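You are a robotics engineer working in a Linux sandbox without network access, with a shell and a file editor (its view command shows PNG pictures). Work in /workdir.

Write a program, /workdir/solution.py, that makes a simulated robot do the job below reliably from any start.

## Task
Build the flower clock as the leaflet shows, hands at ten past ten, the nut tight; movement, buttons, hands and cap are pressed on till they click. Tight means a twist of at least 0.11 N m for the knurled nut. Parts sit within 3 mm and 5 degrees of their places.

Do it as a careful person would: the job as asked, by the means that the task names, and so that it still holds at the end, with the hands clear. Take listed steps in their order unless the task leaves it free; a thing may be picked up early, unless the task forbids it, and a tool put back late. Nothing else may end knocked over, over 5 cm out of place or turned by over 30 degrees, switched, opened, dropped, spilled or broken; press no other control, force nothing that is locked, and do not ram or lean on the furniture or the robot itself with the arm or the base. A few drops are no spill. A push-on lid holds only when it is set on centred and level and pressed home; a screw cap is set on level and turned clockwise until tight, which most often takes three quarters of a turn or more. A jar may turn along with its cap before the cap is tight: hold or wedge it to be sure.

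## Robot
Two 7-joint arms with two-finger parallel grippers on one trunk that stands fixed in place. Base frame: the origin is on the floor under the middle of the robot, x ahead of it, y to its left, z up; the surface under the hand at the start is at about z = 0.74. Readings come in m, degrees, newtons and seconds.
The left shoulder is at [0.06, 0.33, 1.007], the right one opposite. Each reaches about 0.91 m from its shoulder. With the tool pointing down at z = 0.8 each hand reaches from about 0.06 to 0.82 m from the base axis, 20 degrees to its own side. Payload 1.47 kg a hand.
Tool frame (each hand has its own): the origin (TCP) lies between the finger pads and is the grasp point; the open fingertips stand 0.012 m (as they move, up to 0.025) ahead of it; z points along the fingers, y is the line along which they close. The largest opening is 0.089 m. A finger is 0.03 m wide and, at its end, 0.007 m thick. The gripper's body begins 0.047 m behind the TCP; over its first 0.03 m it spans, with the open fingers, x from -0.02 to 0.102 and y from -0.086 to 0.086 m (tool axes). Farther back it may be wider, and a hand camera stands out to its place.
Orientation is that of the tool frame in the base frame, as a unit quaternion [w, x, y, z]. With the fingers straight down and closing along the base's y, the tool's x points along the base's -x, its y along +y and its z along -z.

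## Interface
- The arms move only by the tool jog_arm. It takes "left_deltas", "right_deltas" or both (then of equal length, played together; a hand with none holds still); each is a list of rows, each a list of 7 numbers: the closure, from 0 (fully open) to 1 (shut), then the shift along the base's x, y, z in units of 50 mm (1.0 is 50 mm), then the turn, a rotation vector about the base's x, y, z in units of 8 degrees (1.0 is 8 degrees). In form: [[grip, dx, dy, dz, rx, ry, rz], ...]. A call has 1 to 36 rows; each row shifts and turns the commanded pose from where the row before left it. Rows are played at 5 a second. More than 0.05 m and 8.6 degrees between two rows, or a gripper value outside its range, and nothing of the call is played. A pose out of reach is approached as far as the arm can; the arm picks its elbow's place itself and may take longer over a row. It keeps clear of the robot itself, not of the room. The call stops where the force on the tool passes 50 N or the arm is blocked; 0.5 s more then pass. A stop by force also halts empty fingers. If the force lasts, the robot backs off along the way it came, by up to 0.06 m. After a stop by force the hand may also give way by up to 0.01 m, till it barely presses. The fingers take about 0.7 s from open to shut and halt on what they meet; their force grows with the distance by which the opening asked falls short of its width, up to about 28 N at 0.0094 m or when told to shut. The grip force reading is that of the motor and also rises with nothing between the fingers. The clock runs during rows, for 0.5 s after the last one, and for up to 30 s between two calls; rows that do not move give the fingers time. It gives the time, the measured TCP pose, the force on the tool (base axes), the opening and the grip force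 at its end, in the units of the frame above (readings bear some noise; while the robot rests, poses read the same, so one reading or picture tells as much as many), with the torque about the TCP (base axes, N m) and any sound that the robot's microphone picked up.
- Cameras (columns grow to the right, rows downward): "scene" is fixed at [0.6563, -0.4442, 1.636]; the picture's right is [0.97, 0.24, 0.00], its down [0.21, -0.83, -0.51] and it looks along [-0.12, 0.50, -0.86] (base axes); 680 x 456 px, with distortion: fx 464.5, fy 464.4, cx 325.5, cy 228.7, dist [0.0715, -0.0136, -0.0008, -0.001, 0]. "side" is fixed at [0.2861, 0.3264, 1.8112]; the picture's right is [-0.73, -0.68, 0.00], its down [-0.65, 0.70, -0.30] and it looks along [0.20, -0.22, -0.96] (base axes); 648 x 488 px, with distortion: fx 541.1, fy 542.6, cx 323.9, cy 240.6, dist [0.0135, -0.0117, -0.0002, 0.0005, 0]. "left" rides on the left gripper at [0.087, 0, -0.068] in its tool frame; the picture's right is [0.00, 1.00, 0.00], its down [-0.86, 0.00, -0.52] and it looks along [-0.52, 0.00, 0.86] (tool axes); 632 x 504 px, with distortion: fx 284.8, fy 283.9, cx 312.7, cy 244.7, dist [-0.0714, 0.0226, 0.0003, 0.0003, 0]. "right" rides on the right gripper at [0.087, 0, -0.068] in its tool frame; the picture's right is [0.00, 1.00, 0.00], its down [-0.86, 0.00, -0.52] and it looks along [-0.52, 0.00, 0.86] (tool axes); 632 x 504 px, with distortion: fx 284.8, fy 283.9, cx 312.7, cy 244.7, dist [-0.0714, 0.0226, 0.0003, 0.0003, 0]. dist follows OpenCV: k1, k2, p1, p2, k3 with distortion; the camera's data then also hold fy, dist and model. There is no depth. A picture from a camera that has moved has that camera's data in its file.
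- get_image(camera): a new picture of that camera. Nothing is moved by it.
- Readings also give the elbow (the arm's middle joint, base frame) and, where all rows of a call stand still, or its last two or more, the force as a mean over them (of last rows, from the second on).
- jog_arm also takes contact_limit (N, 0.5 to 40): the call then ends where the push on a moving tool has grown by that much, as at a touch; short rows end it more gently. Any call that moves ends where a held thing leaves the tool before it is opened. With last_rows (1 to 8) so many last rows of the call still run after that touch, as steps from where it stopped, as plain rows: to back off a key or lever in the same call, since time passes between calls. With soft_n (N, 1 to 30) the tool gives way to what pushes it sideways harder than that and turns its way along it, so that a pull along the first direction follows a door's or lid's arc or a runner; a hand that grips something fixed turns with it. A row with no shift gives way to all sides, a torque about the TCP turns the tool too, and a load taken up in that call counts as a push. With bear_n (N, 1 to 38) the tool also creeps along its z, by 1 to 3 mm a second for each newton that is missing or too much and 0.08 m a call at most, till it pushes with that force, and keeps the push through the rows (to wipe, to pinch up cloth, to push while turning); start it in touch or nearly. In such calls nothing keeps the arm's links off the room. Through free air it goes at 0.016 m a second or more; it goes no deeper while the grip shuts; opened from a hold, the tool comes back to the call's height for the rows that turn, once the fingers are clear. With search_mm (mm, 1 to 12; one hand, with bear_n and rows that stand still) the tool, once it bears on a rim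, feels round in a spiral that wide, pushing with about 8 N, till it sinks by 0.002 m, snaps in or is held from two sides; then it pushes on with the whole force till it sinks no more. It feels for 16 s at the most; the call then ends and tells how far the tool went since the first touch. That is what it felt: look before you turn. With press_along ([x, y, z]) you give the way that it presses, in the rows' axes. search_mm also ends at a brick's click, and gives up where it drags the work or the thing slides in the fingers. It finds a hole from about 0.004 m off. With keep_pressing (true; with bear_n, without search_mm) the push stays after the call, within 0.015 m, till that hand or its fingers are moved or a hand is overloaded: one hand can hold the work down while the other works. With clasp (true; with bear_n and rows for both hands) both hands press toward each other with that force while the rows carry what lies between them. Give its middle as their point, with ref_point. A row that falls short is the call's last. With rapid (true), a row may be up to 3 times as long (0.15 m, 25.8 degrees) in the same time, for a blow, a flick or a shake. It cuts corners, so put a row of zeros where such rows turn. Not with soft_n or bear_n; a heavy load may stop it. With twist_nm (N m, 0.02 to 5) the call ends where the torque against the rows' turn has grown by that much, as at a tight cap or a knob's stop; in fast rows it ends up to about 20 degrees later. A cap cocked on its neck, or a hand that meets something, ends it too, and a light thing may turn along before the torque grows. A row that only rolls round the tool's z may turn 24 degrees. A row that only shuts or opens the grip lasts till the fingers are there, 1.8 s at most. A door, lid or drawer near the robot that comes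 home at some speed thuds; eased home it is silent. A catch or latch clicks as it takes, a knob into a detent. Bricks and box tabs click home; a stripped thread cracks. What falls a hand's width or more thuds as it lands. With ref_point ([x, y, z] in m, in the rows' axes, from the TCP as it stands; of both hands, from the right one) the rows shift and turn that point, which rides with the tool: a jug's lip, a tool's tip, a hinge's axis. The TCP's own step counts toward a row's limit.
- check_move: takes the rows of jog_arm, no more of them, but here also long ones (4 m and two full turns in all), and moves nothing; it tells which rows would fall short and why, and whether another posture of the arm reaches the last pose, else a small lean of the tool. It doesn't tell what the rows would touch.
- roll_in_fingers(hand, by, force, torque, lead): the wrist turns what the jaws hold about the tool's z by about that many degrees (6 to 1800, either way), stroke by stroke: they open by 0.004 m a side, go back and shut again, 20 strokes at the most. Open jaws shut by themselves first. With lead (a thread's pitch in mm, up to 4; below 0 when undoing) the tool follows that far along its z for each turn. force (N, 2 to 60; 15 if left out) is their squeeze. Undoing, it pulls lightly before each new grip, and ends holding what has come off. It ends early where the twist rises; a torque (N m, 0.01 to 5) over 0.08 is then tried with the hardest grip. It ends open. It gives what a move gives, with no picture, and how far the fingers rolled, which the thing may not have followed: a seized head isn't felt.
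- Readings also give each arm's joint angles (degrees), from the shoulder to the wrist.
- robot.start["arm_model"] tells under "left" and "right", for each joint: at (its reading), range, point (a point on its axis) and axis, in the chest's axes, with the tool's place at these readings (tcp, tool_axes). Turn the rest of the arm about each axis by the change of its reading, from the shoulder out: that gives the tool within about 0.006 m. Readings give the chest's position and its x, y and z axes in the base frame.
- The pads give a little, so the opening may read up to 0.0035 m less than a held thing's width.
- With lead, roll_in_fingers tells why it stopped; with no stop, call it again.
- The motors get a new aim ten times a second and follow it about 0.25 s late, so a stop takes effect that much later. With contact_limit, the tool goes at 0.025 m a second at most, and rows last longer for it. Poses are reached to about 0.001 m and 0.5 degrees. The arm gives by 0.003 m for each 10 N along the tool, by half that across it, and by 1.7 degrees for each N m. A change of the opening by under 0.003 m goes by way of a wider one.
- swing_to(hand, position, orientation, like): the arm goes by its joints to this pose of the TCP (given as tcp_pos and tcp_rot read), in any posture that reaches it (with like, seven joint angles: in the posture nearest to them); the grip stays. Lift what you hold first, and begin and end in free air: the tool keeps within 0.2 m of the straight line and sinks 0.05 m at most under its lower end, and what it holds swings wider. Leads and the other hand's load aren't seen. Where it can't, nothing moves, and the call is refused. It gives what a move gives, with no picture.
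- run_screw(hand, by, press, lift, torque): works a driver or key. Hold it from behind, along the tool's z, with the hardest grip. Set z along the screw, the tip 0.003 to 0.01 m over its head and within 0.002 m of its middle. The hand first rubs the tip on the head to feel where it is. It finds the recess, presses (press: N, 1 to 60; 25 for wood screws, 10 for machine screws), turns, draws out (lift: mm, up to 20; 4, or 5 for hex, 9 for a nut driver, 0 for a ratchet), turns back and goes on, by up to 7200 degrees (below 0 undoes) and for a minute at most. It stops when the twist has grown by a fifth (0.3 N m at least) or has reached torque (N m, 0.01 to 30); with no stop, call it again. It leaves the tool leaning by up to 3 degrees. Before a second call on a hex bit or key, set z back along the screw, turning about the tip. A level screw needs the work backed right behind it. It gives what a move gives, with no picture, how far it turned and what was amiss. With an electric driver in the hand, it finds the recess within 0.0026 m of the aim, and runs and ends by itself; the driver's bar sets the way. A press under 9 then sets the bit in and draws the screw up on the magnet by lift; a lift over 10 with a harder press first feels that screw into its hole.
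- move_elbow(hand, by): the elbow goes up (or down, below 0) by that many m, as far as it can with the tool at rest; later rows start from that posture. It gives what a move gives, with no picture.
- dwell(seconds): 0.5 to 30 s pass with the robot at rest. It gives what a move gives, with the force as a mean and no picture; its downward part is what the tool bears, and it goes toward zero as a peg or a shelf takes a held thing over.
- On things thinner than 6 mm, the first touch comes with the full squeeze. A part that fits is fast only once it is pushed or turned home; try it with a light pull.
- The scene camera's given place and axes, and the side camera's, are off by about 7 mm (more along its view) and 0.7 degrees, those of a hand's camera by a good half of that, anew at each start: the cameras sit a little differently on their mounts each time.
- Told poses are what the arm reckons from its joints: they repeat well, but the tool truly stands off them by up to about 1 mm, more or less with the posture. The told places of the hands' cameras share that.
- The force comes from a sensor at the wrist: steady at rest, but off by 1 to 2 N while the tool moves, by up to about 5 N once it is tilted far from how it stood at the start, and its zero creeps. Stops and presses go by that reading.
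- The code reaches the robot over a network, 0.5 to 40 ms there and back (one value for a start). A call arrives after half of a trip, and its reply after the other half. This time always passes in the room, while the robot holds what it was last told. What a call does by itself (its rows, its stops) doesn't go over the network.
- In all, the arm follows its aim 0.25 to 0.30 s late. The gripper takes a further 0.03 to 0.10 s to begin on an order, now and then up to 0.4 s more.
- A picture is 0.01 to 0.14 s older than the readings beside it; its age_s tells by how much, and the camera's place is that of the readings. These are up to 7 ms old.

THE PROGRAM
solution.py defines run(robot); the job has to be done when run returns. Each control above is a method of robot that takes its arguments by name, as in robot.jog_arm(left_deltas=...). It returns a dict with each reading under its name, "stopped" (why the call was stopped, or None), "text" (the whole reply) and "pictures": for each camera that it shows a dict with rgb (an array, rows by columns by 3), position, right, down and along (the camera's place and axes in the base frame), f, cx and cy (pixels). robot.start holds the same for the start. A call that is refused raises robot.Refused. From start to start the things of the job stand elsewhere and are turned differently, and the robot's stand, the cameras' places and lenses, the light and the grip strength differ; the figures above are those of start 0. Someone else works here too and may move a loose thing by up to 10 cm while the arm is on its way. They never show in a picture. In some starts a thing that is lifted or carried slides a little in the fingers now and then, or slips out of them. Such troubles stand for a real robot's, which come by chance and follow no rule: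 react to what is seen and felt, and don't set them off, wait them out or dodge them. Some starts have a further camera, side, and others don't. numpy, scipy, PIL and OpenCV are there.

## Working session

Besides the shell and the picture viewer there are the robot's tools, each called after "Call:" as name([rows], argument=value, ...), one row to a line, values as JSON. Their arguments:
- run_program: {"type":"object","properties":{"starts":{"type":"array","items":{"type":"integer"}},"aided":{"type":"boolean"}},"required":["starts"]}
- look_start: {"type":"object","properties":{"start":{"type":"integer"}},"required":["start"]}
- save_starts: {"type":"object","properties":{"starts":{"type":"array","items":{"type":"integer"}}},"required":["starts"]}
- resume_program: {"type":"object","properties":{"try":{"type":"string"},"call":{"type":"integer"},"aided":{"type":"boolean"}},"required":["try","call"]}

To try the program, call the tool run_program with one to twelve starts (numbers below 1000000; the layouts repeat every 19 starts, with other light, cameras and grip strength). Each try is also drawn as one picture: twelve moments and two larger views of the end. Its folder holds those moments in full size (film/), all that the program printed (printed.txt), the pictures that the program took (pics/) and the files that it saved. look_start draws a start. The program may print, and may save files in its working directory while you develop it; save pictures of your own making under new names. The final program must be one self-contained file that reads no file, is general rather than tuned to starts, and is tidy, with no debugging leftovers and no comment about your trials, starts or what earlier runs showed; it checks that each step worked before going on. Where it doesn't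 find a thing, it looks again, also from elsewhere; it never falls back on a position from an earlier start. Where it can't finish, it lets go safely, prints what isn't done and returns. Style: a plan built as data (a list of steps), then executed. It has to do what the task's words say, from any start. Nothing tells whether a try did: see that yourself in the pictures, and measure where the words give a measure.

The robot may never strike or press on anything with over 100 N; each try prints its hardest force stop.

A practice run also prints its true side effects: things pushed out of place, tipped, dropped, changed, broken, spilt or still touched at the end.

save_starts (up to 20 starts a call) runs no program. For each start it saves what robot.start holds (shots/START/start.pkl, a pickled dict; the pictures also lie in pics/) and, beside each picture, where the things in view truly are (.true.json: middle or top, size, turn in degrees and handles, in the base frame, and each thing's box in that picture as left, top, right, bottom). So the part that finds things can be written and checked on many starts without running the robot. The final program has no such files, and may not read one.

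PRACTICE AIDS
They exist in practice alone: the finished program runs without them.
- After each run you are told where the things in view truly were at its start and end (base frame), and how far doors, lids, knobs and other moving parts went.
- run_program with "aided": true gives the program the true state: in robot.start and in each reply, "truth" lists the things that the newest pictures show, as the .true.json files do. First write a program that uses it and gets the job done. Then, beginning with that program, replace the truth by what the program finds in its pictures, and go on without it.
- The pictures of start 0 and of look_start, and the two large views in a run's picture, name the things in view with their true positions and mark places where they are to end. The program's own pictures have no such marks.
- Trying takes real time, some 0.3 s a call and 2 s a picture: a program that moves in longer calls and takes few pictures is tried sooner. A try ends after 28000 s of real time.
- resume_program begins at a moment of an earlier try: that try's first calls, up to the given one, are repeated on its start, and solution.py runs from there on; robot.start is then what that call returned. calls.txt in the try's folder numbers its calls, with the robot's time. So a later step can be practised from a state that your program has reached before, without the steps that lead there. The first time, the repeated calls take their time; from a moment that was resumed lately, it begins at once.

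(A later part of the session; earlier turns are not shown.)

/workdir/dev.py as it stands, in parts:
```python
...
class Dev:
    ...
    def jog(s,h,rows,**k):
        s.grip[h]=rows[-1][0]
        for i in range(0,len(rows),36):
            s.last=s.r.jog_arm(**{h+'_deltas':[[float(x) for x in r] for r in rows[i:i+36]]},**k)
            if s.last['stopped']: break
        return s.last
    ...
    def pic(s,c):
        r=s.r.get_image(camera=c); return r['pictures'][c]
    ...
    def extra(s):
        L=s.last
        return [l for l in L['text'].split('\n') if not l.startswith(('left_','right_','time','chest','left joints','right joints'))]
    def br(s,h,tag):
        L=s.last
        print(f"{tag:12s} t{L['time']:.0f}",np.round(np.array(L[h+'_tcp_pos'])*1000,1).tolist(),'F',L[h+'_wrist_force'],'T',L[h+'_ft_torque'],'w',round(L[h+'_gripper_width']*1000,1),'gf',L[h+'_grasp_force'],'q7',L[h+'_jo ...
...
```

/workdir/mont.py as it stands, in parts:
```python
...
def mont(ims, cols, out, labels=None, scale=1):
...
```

```bash
cd /workdir; ls; echo ------; cat dev.py; echo ------; cat solution.py; echo -----; cat src/a_head.py
```

```text
__pycache__
dev.py
fitdev.py
geo.py
mont.py
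pics
runs
shots
solution.py
src
start0
t1.py
t2.py
t3.py
t4.py
t5.py
t6.py
v
------
import numpy as np, pickle, os
from scipy.spatial.transform import Rotation as Rot
DOWN=np.array([[-1.,0,0],[0,1,0],[0,0,-1]])
def Rz(a): return Rot.from_euler('z',a,degrees=True).as_matrix()
def Ry(a): return Rot.from_euler('y',a,degrees=True).as_matrix()
def Rx(a): return Rot.from_euler('x',a,degrees=True).as_matrix()
def q2R(q): return Rot.from_quat([q[1],q[2],q[3],q[0]]).as_matrix()
class Dev:
    def __init__(s,robot):
        s.r=robot; s.last=robot.start; s.grip={'left':0.,'right':0.}; s.n=0
    def pos(s,h): return np.array(s.last[h+'_tcp_pos'])
    def rot(s,h): return q2R(s.last[h+'_tcp_rot'])
    def rows(s,h,p,R=None,g=None,step=0.04,astep=7):
        g=s.grip[h] if g is None else g
        d=np.array(p)-s.pos(h)
        w=np.zeros(3) if R is None else Rot.from_matrix(R@s.rot(h).T).as_rotvec(degrees=True)
        n=int(max(1,np.ceil(np.linalg.norm(d)/step),np.ceil(np.linalg.norm(w)/astep)))
        return [[g,*(d/n/0.05),*(w/n/8)]]*n
    def jog(s,h,rows,**k):
        s.grip[h]=rows[-1][0]
        for i in range(0,len(rows),36):
            s.last=s.r.jog_arm(**{h+'_deltas':[[float(x) for x in r] for r in rows[i:i+36]]},**k)
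            if s.last['stopped']: break
        return s.last
    def go(s,h,p,R=None,g=None,step=0.04,astep=7,**k):
        return s.jog(h,s.rows(h,p,R,g,step,astep),**k)
    def setgrip(s,h,g): return s.jog(h,[[g,0,0,0,0,0,0]])
    def show(s,h,tag=''):
        L=s.last
        print(tag,h,'t',L['time'],'pos',L[h+'_tcp_pos'],'rot',L[h+'_tcp_rot'],'F',L[h+'_wrist_force'],'T',L[h+'_ft_torque'],'w',L[h+'_gripper_width'],'gf',L[h+'_grasp_force'],'q',L[h+'_joint angles'],'stop',L['stopped'])
    def pic(s,c):
        r=s.r.get_image(camera=c); return r['pictures'][c]
    def campos(s,campos,R):
        return np.array(campos)-R@np.array([0.087,0,-0.068])
    def extra(s):
        L=s.last
        return [l for l in L['text'].split('\n') if not l.startswith(('left_','right_','time','chest','left joints','right joints'))]
    def br(s,h,tag):
        L=s.last
        print(f"{tag:12s} t{L['time']:.0f}",np.round(np.array(L[h+'_tcp_pos'])*1000,1).tolist(),'F',L[h+'_wrist_force'],'T',L[h+'_ft_torque'],'w',round(L[h+'_gripper_width']*1000,1),'gf',L[h+'_grasp_force'],'q7',L[h+'_joint angles'][6],[x[:130] for x in s.extra()] or '')
    def still(s,h,n=2): return [[s.grip[h],0,0,0,0,0,0]]*n
    def fine(s,h,p,R,n=2):
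        for i in range(n):
            s.jog(h,s.rows(h,p,R,step=0.015)+s.still(h))
    def width(s,h,w): s.setgrip(h,float(np.clip(1-w/0.0888,0,1)))
    def turn_to(s,h,p,y0,y1):
        n=int(np.ceil(abs(y1-y0)/90)); p0=s.pos(h)
        for k in range(1,n+1): s.go(h,p0+(np.array(p)-p0)*k/n,Rz(y0+(y1-y0)*k/n)@DOWN)
def tip(w):
    a=np.arcsin((.035465-(.0888-w)/2)/.055); return .012+.055*np.cos(a)-.042039
------
import sys; sys.path.insert(0,'/workdir')
import os, time, numpy as np
from dev import *
def pick(d,h,xy,ztip,R,w,wo,ws):
    z=ztip+tip(w)
    d.go(h,[*xy,z+0.09],R,g=1-wo/0.0888); d.fine(h,[*xy,z+0.02],R,1)
    d.fine(h,[*xy,z],R,1)
    d.width(h,ws); d.br(h,'shut')
    d.go(h,[*xy,z+0.08],R,step=0.015)
def run(robot):
    d=Dev(robot); h='left'; d.grip[h]=1.
    d.width(h,0.0888); d.go(h,d.pos(h)+[0,0,.08]); R=Rz(90)@DOWN
    off=np.array([0.0007,0.0011]); C=np.array([0.542,0.1215])+off
    R=Rz(180)@DOWN
    pick(d,h,np.array([0.492,0.265])+off,0.757-0.002+.001,R,0.022,0.032,0.020)
    z=0.782+tip(0.022)
    d.go(h,[*C,z+0.055],R); d.fine(h,[*C,z+0.032],R); d.pic(h)
    d.go(h,[*C,z-0.005],R,step=0.003,contact_limit=2); d.br(h,'touch')
    d.width(h,0.036); d.go(h,[*C,z+.05],R); d.pic(h)
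    R=Rz(270)@DOWN
    pick(d,h,np.array([0.552,0.265])+off,0.749+0.002+.001,R,0.025,0.036,0.0)
    z=0.784+.002+tip(0.025)
    d.go(h,[*C,z+0.055],R); d.fine(h,[*C,z+0.030],R); d.pic(h)
    d.go(h,[*C,z-0.005],R,step=0.002,contact_limit=2); d.br(h,'touch'); d.pic(h)
    for k in range(4):
        for j in range(3):
            d.jog(h,[[1,0,0,0,0,0,-12.5/8]]*8,bear_n=4,twist_nm=0.08); d.br(h,'turn')
            if d.last['stopped']: break
        if d.last['stopped']: break
        d.width(h,0.034); d.jog(h,[[d.grip[h],0,0,0,0,0,20/8]]*15); d.setgrip(h,1); d.br(h,'regrip')
    d.pic(h)
-----
"""Builds the flower clock: movement, washers, dial, nut, twelve buttons, two hands and the cap.

Every part is found with the hand cameras by fitting its known shape to the edges in the pictures.
The job is a list of steps (make_plan); each step is carried out, checked and, if need be, repeated.
Lengths are in metres, angles in degrees, forces in newtons.
"""
import cv2
import numpy as np
from scipy.spatial.transform import Rotation

MM = 0.001
UP = np.array([0.0, 0.0, 1.0])


# ---------------------------------------------------------------- geometry

def unit(v):
    v = np.asarray(v, float)
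    return v / max(np.linalg.norm(v), 1e-12)


def wrap(angle):
    return (angle + 180.0) % 360.0 - 180.0


def heading(angle):
    return np.array([np.cos(np.radians(angle)), np.sin(np.radians(angle)), 0.0])


def azimuth(v):
    return float(np.degrees(np.arctan2(v[1], v[0])))


def flat(v):
    return float(np.hypot(v[0], v[1]))


def turn(rotation_vector):
    return Rotation.from_rotvec(rotation_vector, degrees=True).as_matrix()


def turn_of(matrix):
    return Rotation.from_matrix(matrix).as_rotvec(degrees=True)


class Pose:
    """A rigid frame: origin p, axes in the columns of R."""

    def __init__(self, p=(0, 0, 0), R=None):
        self.p = np.array(p, float)
        self.R = np.eye(3) if R is None else np.array(R, float)

    @classmethod
    def level(cls, p, yaw=0.0):
        return cls(p, turn(UP * yaw))

    def __call__(self, points):
        return np.asarray(points, float) @ self.R.T + self.p

    def __mul__(self, other):
        return Pose(self(other.p), self.R @ other.R)

    def inverse(self):
        return Pose(-self.R.T @ self.p, self.R.T)

    def shifted(self, by):
        return Pose(self.p + by, self.R)

    def nudged(self, step):
        """Shifted by step[:3] and turned about its origin by step[3:], both in the outer axes."""
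        return Pose(self.p + step[:3], turn(step[3:]) @ self.R)

    @property
    def yaw(self):
        return azimuth(self.R[:, 0])

    @property
    def tilt(self):
        return float(np.degrees(np.arccos(np.clip(self.R[2, 2], -1, 1))))


def circle(radius, z=0.0, centre=(0, 0), count=72):
    a = np.linspace(0, 2 * np.pi, count, endpoint=False)
    return np.c_[centre[0] + radius * np.cos(a), centre[1] + radius * np.sin(a), np.full(count, z)]


def lathe(profile, centre=(0, 0), count=72):
    """Points of a round body; profile lists (radius, height) in mm."""
    return np.vstack([circle(r * MM, z * MM, centre, count) for r, z in profile])


def box(xs, ys, zs):
    """Corners of a box whose bounds are given in mm."""
    return np.array([(x, y, z) for x in xs for y in ys for z in zs]) * MM
```

```bash
cd /workdir; cat geo.py; echo -----; cat fitdev.py; echo ----; cat mont.py; echo; ls runs runs/007_start0; tail -8 runs/007_start0/calls.txt
```

```text
import numpy as np, cv2, json, pickle
def load_cam(p):
    c=json.load(open(p[:-4]+'.json'))
    c={k:(np.array(v) if isinstance(v,list) else v) for k,v in c.items()}
    c['rgb']=cv2.imread(p)[:,:,::-1].copy()
    return c
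def K(c): return np.array([[c['f'],0,c['cx']],[0,c.get('fy',c['f']),c['cy']],[0,0,1.]])
def Rc(c): return np.array([c['right'],c['down'],c['along']],float)
def rays(c,uv):
    uv=np.array(uv,float).reshape(-1,1,2)
    n=cv2.undistortPointsIter(uv,K(c),np.array(c['dist'],float),None,None,(3,50,1e-9)).reshape(-1,2)
    d=np.c_[n,np.ones(len(n))]@Rc(c)
    return d/np.linalg.norm(d,axis=1)[:,None]
def onz(c,uv,z):
    d=rays(c,uv); p=np.array(c['position'])
    return p+d*((z-p[2])/d[:,2])[:,None]
def proj(c,P):
    P=np.array(P,float); sh=P.shape[:-1]
    q=(P.reshape(-1,3)-c['position'])@Rc(c).T
    x=q[:,0]/q[:,2]; y=q[:,1]/q[:,2]; r=x*x+y*y
    k1,k2,p1,p2,k3=c['dist']
    s=1+k1*r+k2*r*r+k3*r**3
    u=x*s+2*p1*x*y+p2*(r+2*x*x); v=y*s+p1*(r+2*y*y)+2*p2*x*y
    return np.c_[u*c['f']+c['cx'],v*c.get('fy',c['f'])+c['cy']].reshape(*sh,2)
def tri(obs):
    A=np.zeros((3,3)); b=np.zeros(3)
    for c,uv in obs:
        d=rays(c,uv)[0]; M=np.eye(3)-np.outer(d,d); A+=M; b+=M@c['position']
    return np.linalg.solve(A,b)
def ortho(c,cx,cy,z,half,res):
    "top view: up=+x, left=+y"
    n=int(2*half/res)
    g=(np.arange(n)-(n-1)/2)*res
    X=cx-g[:,None]+0*g[None]; Y=cy-g[None]+0*g[:,None]
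    uv=proj(c,np.dstack([X,Y,np.full_like(X,z)])).astype(np.float32)
    return cv2.remap(c['rgb'],uv[...,0],uv[...,1],cv2.INTER_CUBIC)
-----
import sys; sys.path.insert(0,'/workdir')
exec(open('/workdir/src/a_head.py').read())
from geo import load_cam
from mont import mont
from PIL import Image
np.set_printoptions(precision=4,suppress=True,linewidth=200)
class V:
    def __init__(s,pic):
        if isinstance(pic,str): pic=load_cam(pic)
        s.pic=pic; s.rgb=pic['rgb']
        u,_,vt=np.linalg.svd(np.array([pic['right'],pic['down'],pic['along']]).T)
        s.told=Pose(pic['position'],u@vt); s.pose=s.told
        s.img=cv2.GaussianBlur(s.rgb.astype(np.float32),(0,0),0.6)
    def fix(s,f): s.pose=s.told*Pose(f[:3],turn(f[3:])); return s
    def project(s,P):
        c=s.pic; q=(np.asarray(P)-s.pose.p)@s.pose.R
        x=q[...,0]/q[...,2]; y=q[...,1]/q[...,2]; r=x*x+y*y
        k1,k2,p1,p2,k3=c['dist']; k=1+k1*r+k2*r*r+k3*r**3
        return np.stack([(x*k+2*p1*x*y+p2*(r+2*x*x))*c['f']+c['cx'],(y*k+p1*(r+2*y*y)+2*p2*x*y)*c['fy']+c['cy']],-1)
    def rays(s,uv):
        c=s.pic; K=np.array([[c['f'],0,c['cx']],[0,c['fy'],c['cy']],[0,0,1.]])
        n=cv2.undistortPoints(np.array(uv,float).reshape(-1,1,2),K,np.array(c['dist'],float)).reshape(-1,2)
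        return np.c_[n,np.ones(len(n))]@s.pose.R.T
    def onz(s,uv,z):
        d=s.rays(uv); return s.pose.p+d*((z-s.pose.p[2])/d[:,2])[:,None]
    def ortho(s,c,z,half,res):
        n=int(2*half/res); g=(np.arange(n)-(n-1)/2)*res
        X=c[0]-g[:,None]+0*g[None]; Y=c[1]-g[None]+0*g[:,None]
        uv=s.project(np.dstack([X,Y,np.full_like(X,z)])).astype(np.float32)
        return cv2.remap(s.rgb,uv[...,0],uv[...,1],cv2.INTER_CUBIC)
def hull_samples(v,P,step=2.0):
    q=(P-v.pose.p)@v.pose.R
    if q[:,2].min()<0.02: return None
    n=(q[:,:2]/q[:,2:]*300).astype(np.float32)
    h=cv2.convexHull(n,returnPoints=False).ravel()
    a=h; b=np.roll(h,-1); L=np.linalg.norm(n[b]-n[a],axis=1); cum=np.r_[0,np.cumsum(L)]
    m=int(np.clip(cum[-1]/step,10,400)); t=(np.arange(m)+.5)*cum[-1]/m
    k=np.clip(np.searchsorted(cum,t)-1,0,len(h)-1); w=(t-cum[k])/L[k]
    a=a[k]; b=b[k]; S=P[a]+(P[b]-P[a])*w[:,None]
    uv=v.project(S); d=v.project(S+0.01*(P[b]-P[a]))-uv; d/=np.linalg.norm(d,axis=1)[:,None]
    return a,b,w,uv,np.c_[d[:,1],-d[:,0]],np.abs((S-v.pose.p)@v.pose.R[:,:2]/((S-v.pose.p)@v.pose.R[:,2:])).max(1)<1.4
def search(v,uv,nrm,reach):
    t=np.arange(-reach-1,reach+1.01,0.5)
    pts=(uv[:,None]+nrm[:,None]*t[None,:,None]).astype(np.float32)
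    pr=cv2.remap(v.img,pts[...,0],pts[...,1],cv2.INTER_CUBIC,borderMode=cv2.BORDER_REPLICATE)
    g=np.linalg.norm(pr[:,2:]-pr[:,:-2],axis=2); t=t[1:-1]
    pk=(g[:,1:-1]>=g[:,:-2])&(g[:,1:-1]>=g[:,2:])
    sc=np.where(pk,g[:,1:-1]*np.exp(-0.5*(t[1:-1]/(0.7*reach))**2),0)
    k=sc.argmax(1)+1; i=np.arange(len(uv))
    l,c,r=g[i,k-1],g[i,k],g[i,k+1]
    off=t[k]+0.25*(l-r)/np.minimum(l-2*c+r,-1e-6)
    return off,np.where(sc.max(1)>0,c,0)
def fingermask(v):
    m=(v.img.max(2)<62).astype(np.uint8); m=cv2.morphologyEx(m,cv2.MORPH_CLOSE,np.ones((5,5)))
    M=np.zeros_like(m)
    for poly in ([(215,300),(170,302),(140,340),(80,410),(0,460),(0,504),(140,504),(210,370)],[(445,300),(405,302),(400,360),(450,470),(480,504),(632,504),(632,470),(530,400)]):
        cv2.fillPoly(M,[np.array(poly)],1)
    M[465:]=1; return M
def solve(views,model,x0,sig,reaches=(6,4,3,2,2,1.5,1.5),fixes=None,verbose=True):
    """model(x,vi)-> list of (points, hidden_by idx list or None for occluder only). fixes(x,vi)->6"""
    x=np.array(x0,float); sig=np.array(sig,float); free=np.nonzero(sig>0)[0]
    for v in views:
        if not hasattr(v,'mask'): v.mask=fingermask(v)
    for reach in reaches:
        obs=[]
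        for vi,v in enumerate(views):
            if fixes: v.fix(fixes(x,vi))
            M=model(x,vi)
            for pi,(P,hid) in enumerate(M):
                if hid is None: continue
                s=hull_samples(v,P)
                if s is None: continue
                a,b,w,uv,nrm,ok=s
                ok&=(uv[:,0]>4)&(uv[:,0]<627)&(uv[:,1]>4)&(uv[:,1]<499)
                ok[ok]&=v.mask[uv[ok,1].astype(int),uv[ok,0].astype(int)]==0
                for j in hid:
                    H=cv2.convexHull(v.project(M[j][0]).astype(np.float32))
                    ok&=np.array([cv2.pointPolygonTest(H,(float(p[0]),float(p[1])),True)<-1.0 for p in uv])
                if ok.sum()<3: continue
                off,st=search(v,uv[ok],nrm[ok],reach); g=st>4
                obs.append((vi,pi,a[ok][g],b[ok][g],w[ok][g],(uv[ok]+nrm[ok]*off[:,None])[g],nrm[ok][g],np.minimum(st[g]/15,1)))
        def res(x):
            Ms=[model(x,vi) for vi in range(len(views))]
            if fixes:
                for vi,v in enumerate(views): v.fix(fixes(x,vi))
            return np.concatenate([((views[vi].project(Ms[vi][pi][0][a]*(1-w[:,None])+Ms[vi][pi][0][b]*w[:,None])-q)*n).sum(1) for vi,pi,a,b,w,q,n,s in obs])
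        W=np.concatenate([o[-1] for o in obs])
        r=res(x); J=np.array([(res(x+np.eye(len(x))[k]*sig[k]*1e-3)-r)/1e-3 for k in free]).T
        d=np.zeros(len(free)); p=(x-x0)[free]/sig[free]
        for it in range(6):
            e=r+J@d; w=W/(1+(e/(0.25*reach))**2)/0.5**2
            H=J.T@(J*w[:,None])+np.eye(len(free)); d=-np.linalg.solve(H,J.T@(w*r)+p)
        x[free]+=d*sig[free]
    e=res(x)
    if verbose: print('n',len(e),'med',np.median(abs(e)),'in0.5',np.mean(abs(e)<.5))
    sd=np.zeros(len(x)); sd[free]=np.sqrt(np.diag(np.linalg.inv(H)))*sig[free]
    return x,sd,obs
def draw(v,pieces,k=4,pad=12,size=None,obs=None):
    S=[]
    for P in pieces:
        s=hull_samples(v,P,1.5)
        if s is not None: S.append(s[3][s[5]])
    S=np.vstack(S); S=S[(S[:,0]>0)&(S[:,0]<631)&(S[:,1]>0)&(S[:,1]<503)]
    if len(S)==0: return np.zeros((50,50,3),np.uint8)
    lo=np.maximum(S.min(0)-pad,0).astype(int); hi=np.minimum(S.max(0)+pad,[632,504]).astype(int)
    if size: k=size/max(hi-lo)
    im=cv2.resize(v.rgb[lo[1]:hi[1],lo[0]:hi[0]],None,fx=k,fy=k,interpolation=cv2.INTER_CUBIC)
    for p in S: cv2.circle(im,tuple(((p-lo+.5)*k-.5).round().astype(int).tolist()),1,(255,0,0),-1)
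    return im[::-1,::-1].copy()
----
import sys, numpy as np
from PIL import Image, ImageDraw
def mont(ims, cols, out, labels=None, scale=1):
    ims=[Image.open(i).convert('RGB') if isinstance(i,str) else (Image.fromarray(i) if isinstance(i,np.ndarray) else i) for i in ims]
    if scale!=1: ims=[i.resize((int(i.width*scale),int(i.height*scale)),Image.LANCZOS) for i in ims]
    w=max(i.width for i in ims); h=max(i.height for i in ims)
    rows=(len(ims)+cols-1)//cols
    M=Image.new('RGB',(w*cols,h*rows))
    for k,i in enumerate(ims):
        M.paste(i,((k%cols)*w,(k//cols)*h))
        if labels: ImageDraw.Draw(M).text(((k%cols)*w+4,(k//cols)*h+4),str(labels[k]),fill=(255,255,0))
    M.save(out)

runs:
002_start0
003_start0
004_start0
005_start0
006_start0
007_start0

runs/007_start0:
calls.txt
film
film.png
pics
printed.txt
solution.py
58 79.2 s get_image
59 83.4 s jog_arm
60 84.7 s jog_arm
61 85.9 s jog_arm
62 85.9 s get_image
63 85.9 s get_image
64 91.3 s jog_arm
65 91.3 s get_image
```

Call:
resume_program(try="runs/007_start0", call=64)

```text
start 0: the program ran to its end; ended at 177 s after 51 calls; force stops 0; side effects: clock washer is still touched; clock nut is still touched; picture: runs/008_start0/film.png
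truly, at the start (base frame, m): rubber washer middle [0.432, 0.265, 0.758], turned -90.0 degrees; brass washer middle [0.492, 0.265, 0.758], turned -90.0 degrees; clock dial middle [0.552, 0.42, 0.774], turned -55.0 degrees; clock movement middle [0.658, -0.259, 0.774], turned -93.0 degrees; knurled nut middle [0.552, 0.265, 0.753], turned -90.0 degrees; purple flower button middle [0.674, -0.039, 0.754], turned -77.0 degrees; yellow flower button middle [0.667, -0.097, 0.754], turned 104.0 degrees; pink flower button middle [0.394, 0.033, 0.754], turned -69.0 degrees; blue flower button middle [0.567, -0.044, 0.754], turned -13.0 degrees; purple flower button middle [0.46, -0.256, 0.754], turned 133.0 degrees; yellow flower button middle [0.531, -0.297, 0.754], turned 160.0 degrees; pink flower button middle [0.401, -0.023, 0.754], turned 151.0 degrees; blue flower button middle [0.623, -0.069, 0.754], turned -20.0 degrees; purple flower button middle [0.401, -0.199, 0.754], turned -38.0 degrees; yellow flower button middle [0.485, -0.186, 0.754], turned 83.0 degrees; pink flower button middle [0.576, -0.222, 0.754], turned -10.0 degrees
truly, at the end (base frame, m): rubber washer middle [0.543, 0.122, 0.774], turned -89.0 degrees; brass washer middle [0.543, 0.122, 0.782], turned -91.0 degrees; clock dial middle [0.543, 0.122, 0.777], turned -89.0 degrees; clock movement middle [0.548, 0.122, 0.782], turned -91.0 degrees; knurled nut middle [0.542, 0.122, 0.789], turned 157.0 degrees; purple flower button middle [0.674, -0.039, 0.754], turned -77.0 degrees; yellow flower button middle [0.667, -0.097, 0.754], turned 104.0 degrees; pink flower button middle [0.394, 0.033, 0.754], turned -69.0 degrees; blue flower button middle [0.567, -0.044, 0.754], turned -13.0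 degrees; purple flower button middle [0.46, -0.256, 0.754], turned 133.0 degrees; yellow flower button middle [0.531, -0.297, 0.754], turned 160.0 degrees; pink flower button middle [0.401, -0.023, 0.754], turned 151.0 degrees; blue flower button middle [0.623, -0.069, 0.754], turned -20.0 degrees; purple flower button middle [0.401, -0.199, 0.754], turned -38.0 degrees; yellow flower button middle [0.485, -0.186, 0.754], turned 83.0 degrees; pink flower button middle [0.576, -0.222, 0.754], turned -10.0 degrees
shut         t99 [492.7, 266.0, 781.3] F [0.0, -0.2, -0.2] T [0.03, 0.01, -0.01] w 22.1 gf 3.8 q7 34.8 
touch        t108 [542.7, 122.4, 810.4] F [-0.2, -0.2, -0.2] T [0.03, -0.02, -0.01] w 22.1 gf 3.9 q7 48.8 ["stopped in row 12 (left hand): the force on the tool changed by as much as was asked; the commanded pose now lies on the row's lin"]
shut         t117 [552.8, 266.2, 776.6] F [-0.2, -0.3, 0.0] T [0.05, -0.02, 0.01] w 24.8 gf 28.0 q7 117.2 
touch        t127 [543.1, 122.6, 815.1] F [-0.2, -0.2, 0.4] T [0.05, -0.02, 0.0] w 24.8 gf 27.6 q7 135.0 ["stopped in row 16 (left hand): the force on the tool changed by as much as was asked; the commanded pose now lies on the row's lin"]
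turn         t129 [543.9, 121.9, 814.8] F [0.3, -0.9, 3.3] T [0.08, -0.05, 0.02] w 24.8 gf 28.1 q7 45.5 
turn         t131 [542.7, 121.3, 814.8] F [-2.2, -0.8, 3.5] T [0.07, 0.06, 0.01] w 24.8 gf 28.1 q7 -48.1 
turn         t134 [542.6, 122.5, 814.2] F [-3.2, 1.0, 4.6] T [0.07, 0.01, 0.01] w 24.8 gf 28.2 q7 -145.2 
regrip       t139 [543.5, 122.3, 812.3] F [-0.3, -0.4, 0.5] T [0.05, -0.03, 0.02] w 23.9 gf 27.8 q7 136.5 
turn         t142 [543.7, 122.2, 812.1] F [1.2, -1.3, 3.0] T [0.07, 0.01, 0.02] w 23.1 gf 28.1 q7 46.7 
turn         t144 [543.0, 122.0, 811.8] F [-0.3, -0.7, 3.7] T [0.03, 0.08, 0.03] w 23.1 gf 27.4 q7 -47.8 
turn         t146 [542.8, 122.5, 812.1] F [-0.8, 0.4, 2.5] T [0.01, -0.02, 0.02] w 23.1 gf 27.7 q7 -144.8 
regrip       t152 [542.9, 122.9, 810.7] F [0.0, -0.5, 0.3] T [0.04, 0.0, 0.01] w 24.8 gf 27.6 q7 137.4 
turn         t154 [543.7, 122.1, 810.4] F [1.0, -0.8, 2.5] T [0.08, -0.07, 0.03] w 24.8 gf 27.5 q7 47.2 
turn         t156 [543.0, 121.8, 810.4] F [-0.5, -0.5, 3.6] T [0.06, 0.08, 0.01] w 24.8 gf 27.3 q7 -47.3 
turn         t158 [542.6, 122.7, 809.8] F [-3.3, 0.9, 4.6] T [0.05, -0.02, 0.02] w 24.8 gf 27.7 q7 -144.9 
regrip       t164 [542.8, 122.2, 808.2] F [0.4, 0.0, 0.2] T [0.02, 0.02, 0.02] w 24.8 gf 27.6 q7 137.7 
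turn         t167 [543.3, 121.8, 807.9] F [-0.9, -0.6, 2.9] T [0.04, 0.01, 0.02] w 24.8 gf 27.7 q7 47.4 
turn         t169 [542.7, 121.9, 807.4] F [-1.7, -0.2, 4.9] T [0.02, 0.01, 0.01] w 24.8 gf 27.9 q7 -47.3 
turn         t171 [543.0, 122.6, 806.8] F [-1.6, 0.9, 4.3] T [0.06, 0.02, 0.03] w 24.8 gf 27.9 q7 -144.7 
regrip       t177 [543.2, 122.3, 806.8] F [0.2, -0.4, 3.6] T [0.0, 0.03, -0.01] w 23.1 gf 28.2 q7 138.1
```

View /workdir/start0/pics/000_scene.png

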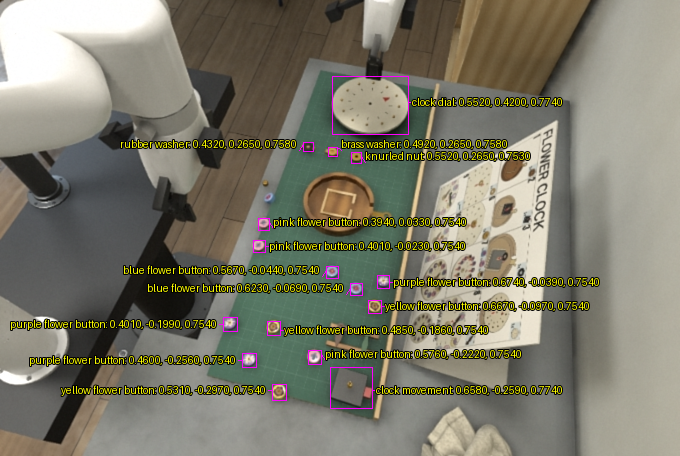

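```bash
cd /workdir; cat runs/008_start0/calls.txt | tail -55 | tr '\n' ';'; ls runs/008_start0/pics; python3 -c "
from mont import mont
import glob
f=sorted(glob.glob('runs/008_start0/pics/*.png')); print(f)
mont(f[-6:],3,'v/m.png',labels=[x[-14:] for x in f[-6:]])"
```

```text
61 85.9 s jog_arm;62 85.9 s get_image;63 85.9 s get_image;64 91.3 s jog_arm;65 92.3 s jog_arm;66 93.2 s jog_arm;67 94.8 s jog_arm;68 96.8 s jog_arm;69 98.1 s jog_arm;70 99.1 s jog_arm;71 100.9 s jog_arm;72 102.2 s jog_arm;73 103.6 s jog_arm;74 104.8 s jog_arm;75 104.8 s get_image;76 107.7 s jog_arm;77 108.7 s jog_arm;78 109.8 s jog_arm;79 109.8 s get_image;80 113.0 s jog_arm;81 115.0 s jog_arm;82 116.3 s jog_arm;83 117.3 s jog_arm;84 119.0 s jog_arm;85 120.4 s jog_arm;86 121.8 s jog_arm;87 122.9 s jog_arm;88 123.0 s get_image;89 126.6 s jog_arm;90 126.6 s get_image;91 129.2 s jog_arm;92 131.3 s jog_arm;93 133.5 s jog_arm;94 134.9 s jog_arm;95 138.5 s jog_arm;96 139.4 s jog_arm;97 141.6 s jog_arm;98 143.8 s jog_arm;99 145.9 s jog_arm;100 146.9 s jog_arm;101 150.6 s jog_arm;102 151.6 s jog_arm;103 153.8 s jog_arm;104 155.9 s jog_arm;105 158.1 s jog_arm;106 159.5 s jog_arm;107 163.1 s jog_arm;108 164.0 s jog_arm;109 166.6 s jog_arm;110 168.7 s jog_arm;111 170.9 s jog_arm;112 172.3 s jog_arm;113 176.1 s jog_arm;114 177.2 s jog_arm;115 177.2 s get_image;094_left.json
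094_left.png
099_left.json
099_left.png
110_left.json
110_left.png
112_left.json
112_left.png
143_left.json
143_left.png
['runs/008_start0/pics/094_left.png', 'runs/008_start0/pics/099_left.png', 'runs/008_start0/pics/110_left.png', 'runs/008_start0/pics/112_left.png', 'runs/008_start0/pics/143_left.png']
```

View /workdir/v/m.png

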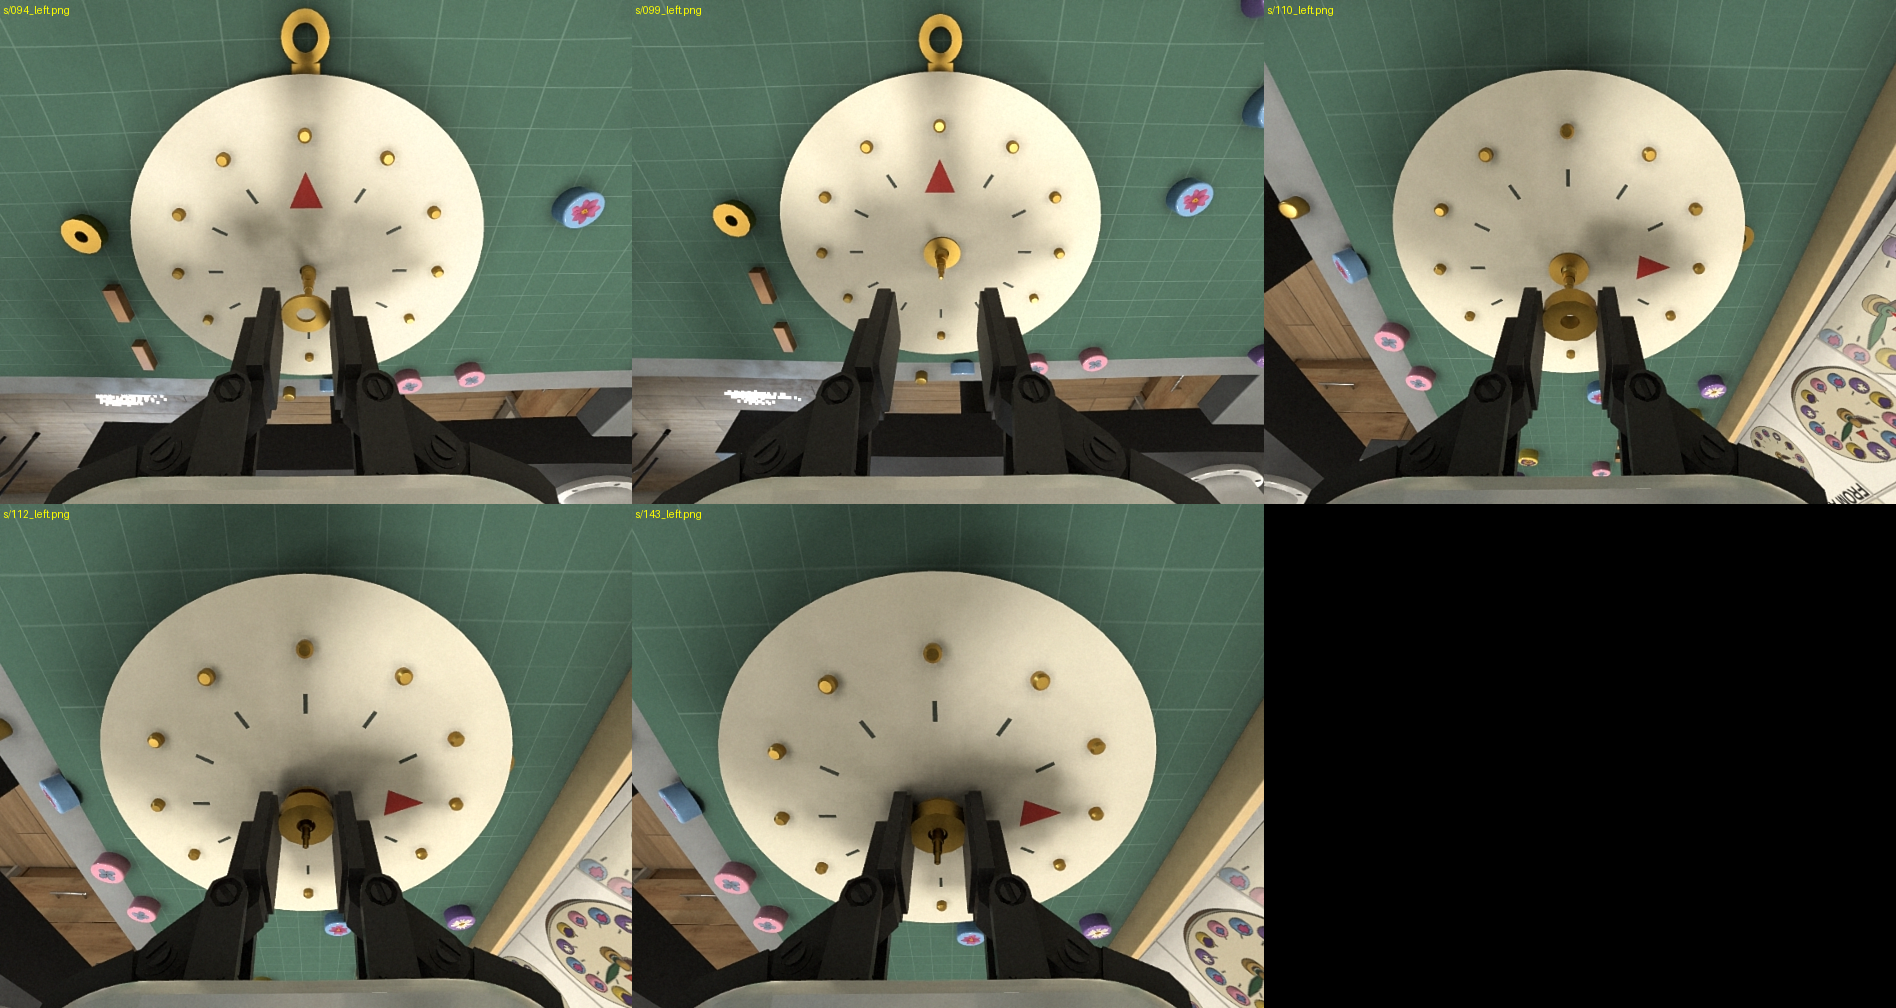

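```bash
cd /workdir
cat > solution.py <<'E'
import sys; sys.path.insert(0,'/workdir')
import os, time, numpy as np
from dev import *
def run(robot):
    d=Dev(robot); h='left'; d.grip[h]=1.
    d.br(h,'start')
    for j in range(3):
        d.jog(h,[[1,0,0,0,0,0,-12.5/8]]*8,bear_n=3,twist_nm=0.08); d.br(h,'turn')
    for k in range(4):
        t=time.time()
        d.last=robot.roll_in_fingers(hand=h,by=720,force=15,torque=0.16,lead=0.75)
        d.br(h,'roll'); print(d.extra(), time.time()-t)
        print({k:v for k,v in d.last.items() if not k.startswith(('left_','right_','chest','text'))})
    d.pic(h)
E
```

```text
(no output)
```

Call:
resume_program(try="runs/008_start0", call=89)

```text
start 0: the program ran to its end; ended at 332 s after 8 calls; force stops 0; side effects: clock case was pushed out of place; picture: runs/009_start0/film.png
truly, at the start (base frame, m): rubber washer middle [0.432, 0.265, 0.758], turned -90.0 degrees; brass washer middle [0.492, 0.265, 0.758], turned -90.0 degrees; clock dial middle [0.552, 0.42, 0.774], turned -55.0 degrees; clock movement middle [0.658, -0.259, 0.774], turned -93.0 degrees; knurled nut middle [0.552, 0.265, 0.753], turned -90.0 degrees; purple flower button middle [0.674, -0.039, 0.754], turned -77.0 degrees; yellow flower button middle [0.667, -0.097, 0.754], turned 104.0 degrees; pink flower button middle [0.394, 0.033, 0.754], turned -69.0 degrees; blue flower button middle [0.567, -0.044, 0.754], turned -13.0 degrees; purple flower button middle [0.46, -0.256, 0.754], turned 133.0 degrees; yellow flower button middle [0.531, -0.297, 0.754], turned 160.0 degrees; pink flower button middle [0.401, -0.023, 0.754], turned 151.0 degrees; blue flower button middle [0.623, -0.069, 0.754], turned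 -20.0 degrees; purple flower button middle [0.401, -0.199, 0.754], turned -38.0 degrees; yellow flower button middle [0.485, -0.186, 0.754], turned 83.0 degrees; pink flower button middle [0.576, -0.222, 0.754], turned -10.0 degrees
truly, at the end (base frame, m): clock dial middle [0.549, 0.13, 0.777], turned 14.0 degrees; clock movement middle [0.548, 0.136, 0.782], turned 14.0 degrees; knurled nut middle [0.55, 0.13, 0.787], turned -7.0 degrees; purple flower button middle [0.674, -0.039, 0.754], turned -77.0 degrees; yellow flower button middle [0.667, -0.097, 0.754], turned 104.0 degrees; pink flower button middle [0.394, 0.033, 0.754], turned -69.0 degrees; blue flower button middle [0.567, -0.044, 0.754], turned -13.0 degrees; purple flower button middle [0.46, -0.256, 0.754], turned 133.0 degrees; yellow flower button middle [0.531, -0.297, 0.754], turned 160.0 degrees; pink flower button middle [0.401, -0.023, 0.754], turned 151.0 degrees; blue flower button middle [0.623, -0.069, 0.754], turned -20.0 degrees; purple flower button middle [0.401, -0.199, 0.754], turned -38.0 degrees; yellow flower button middle [0.485, -0.186, 0.754], turned 83.0 degrees; pink flower button middle [0.576, -0.222, 0.754], turned -10.0 degrees; blue flower button middle [0.385, 0.102, 0.751], turned -5.0 degrees; hour hand middle [0.613, -0.17, 0.759], turned 125.0 degrees
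start        t127 [543.0, 122.5, 815.1] F [-0.2, -0.2, 0.4] T [0.05, -0.02, 0.0] w 24.8 gf 28.3 q7 135.0 ["stopped in row 16 (left hand): the force on the tool changed by as much as was asked; the commanded pose now lies on the row's lin"]
turn         t130 [542.7, 122.4, 814.9] F [0.1, -0.5, 2.8] T [0.04, -0.01, 0.03] w 24.8 gf 28.0 q7 45.7 
turn         t132 [542.5, 122.3, 814.7] F [-1.5, 0.0, 2.6] T [0.06, 0.01, 0.03] w 24.8 gf 27.8 q7 -48.0 
turn         t134 [543.3, 123.0, 814.3] F [-2.0, 1.9, 2.9] T [0.03, 0.0, 0.02] w 24.8 gf 27.6 q7 -145.3 
roll         t182 [546.0, 124.3, 811.9] F [0.3, -0.2, 0.0] T [0.03, 0.05, 0.01] w 38.0 gf 0.1 q7 -146.2 ['fingers rolled: 720.0', 'strokes: 5']
['fingers rolled: 720.0', 'strokes: 5'] 154.03331971168518
{'stopped': None, 'time': 181.8, 'fingers rolled': 720.0, 'strokes': 5, 'pictures': {}}
roll         t231 [547.5, 126.1, 811.1] F [-0.1, -0.4, 0.0] T [0.06, -0.01, 0.0] w 38.0 gf 0.1 q7 -147.3 ['fingers rolled: 720.0', 'strokes: 5']
['fingers rolled: 720.0', 'strokes: 5'] 155.5860459804535
{'stopped': None, 'time': 231.3, 'fingers rolled': 720.0, 'strokes': 5, 'pictures': {}}
roll         t281 [548.1, 128.6, 809.8] F [-0.1, -0.3, 0.0] T [0.05, 0.0, 0.01] w 38.0 gf 0.0 q7 -147.7 ['fingers rolled: 720.0', 'strokes: 5']
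['fingers rolled: 720.0', 'strokes: 5'] 134.11822295188904
{'stopped': None, 'time': 281.1, 'fingers rolled': 720.0, 'strokes': 5, 'pictures': {}}
roll         t332 [550.1, 130.7, 809.8] F [0.3, -0.2, -0.2] T [0.03, 0.06, 0.01] w 37.2 gf 0.0 q7 -147.9 ['fingers rolled: 720.0', 'strokes: 5']
['fingers rolled: 720.0', 'strokes: 5'] 124.27124166488647
{'stopped': None, 'time': 331.8, 'fingers rolled': 720.0, 'strokes': 5, 'pictures': {}}
```

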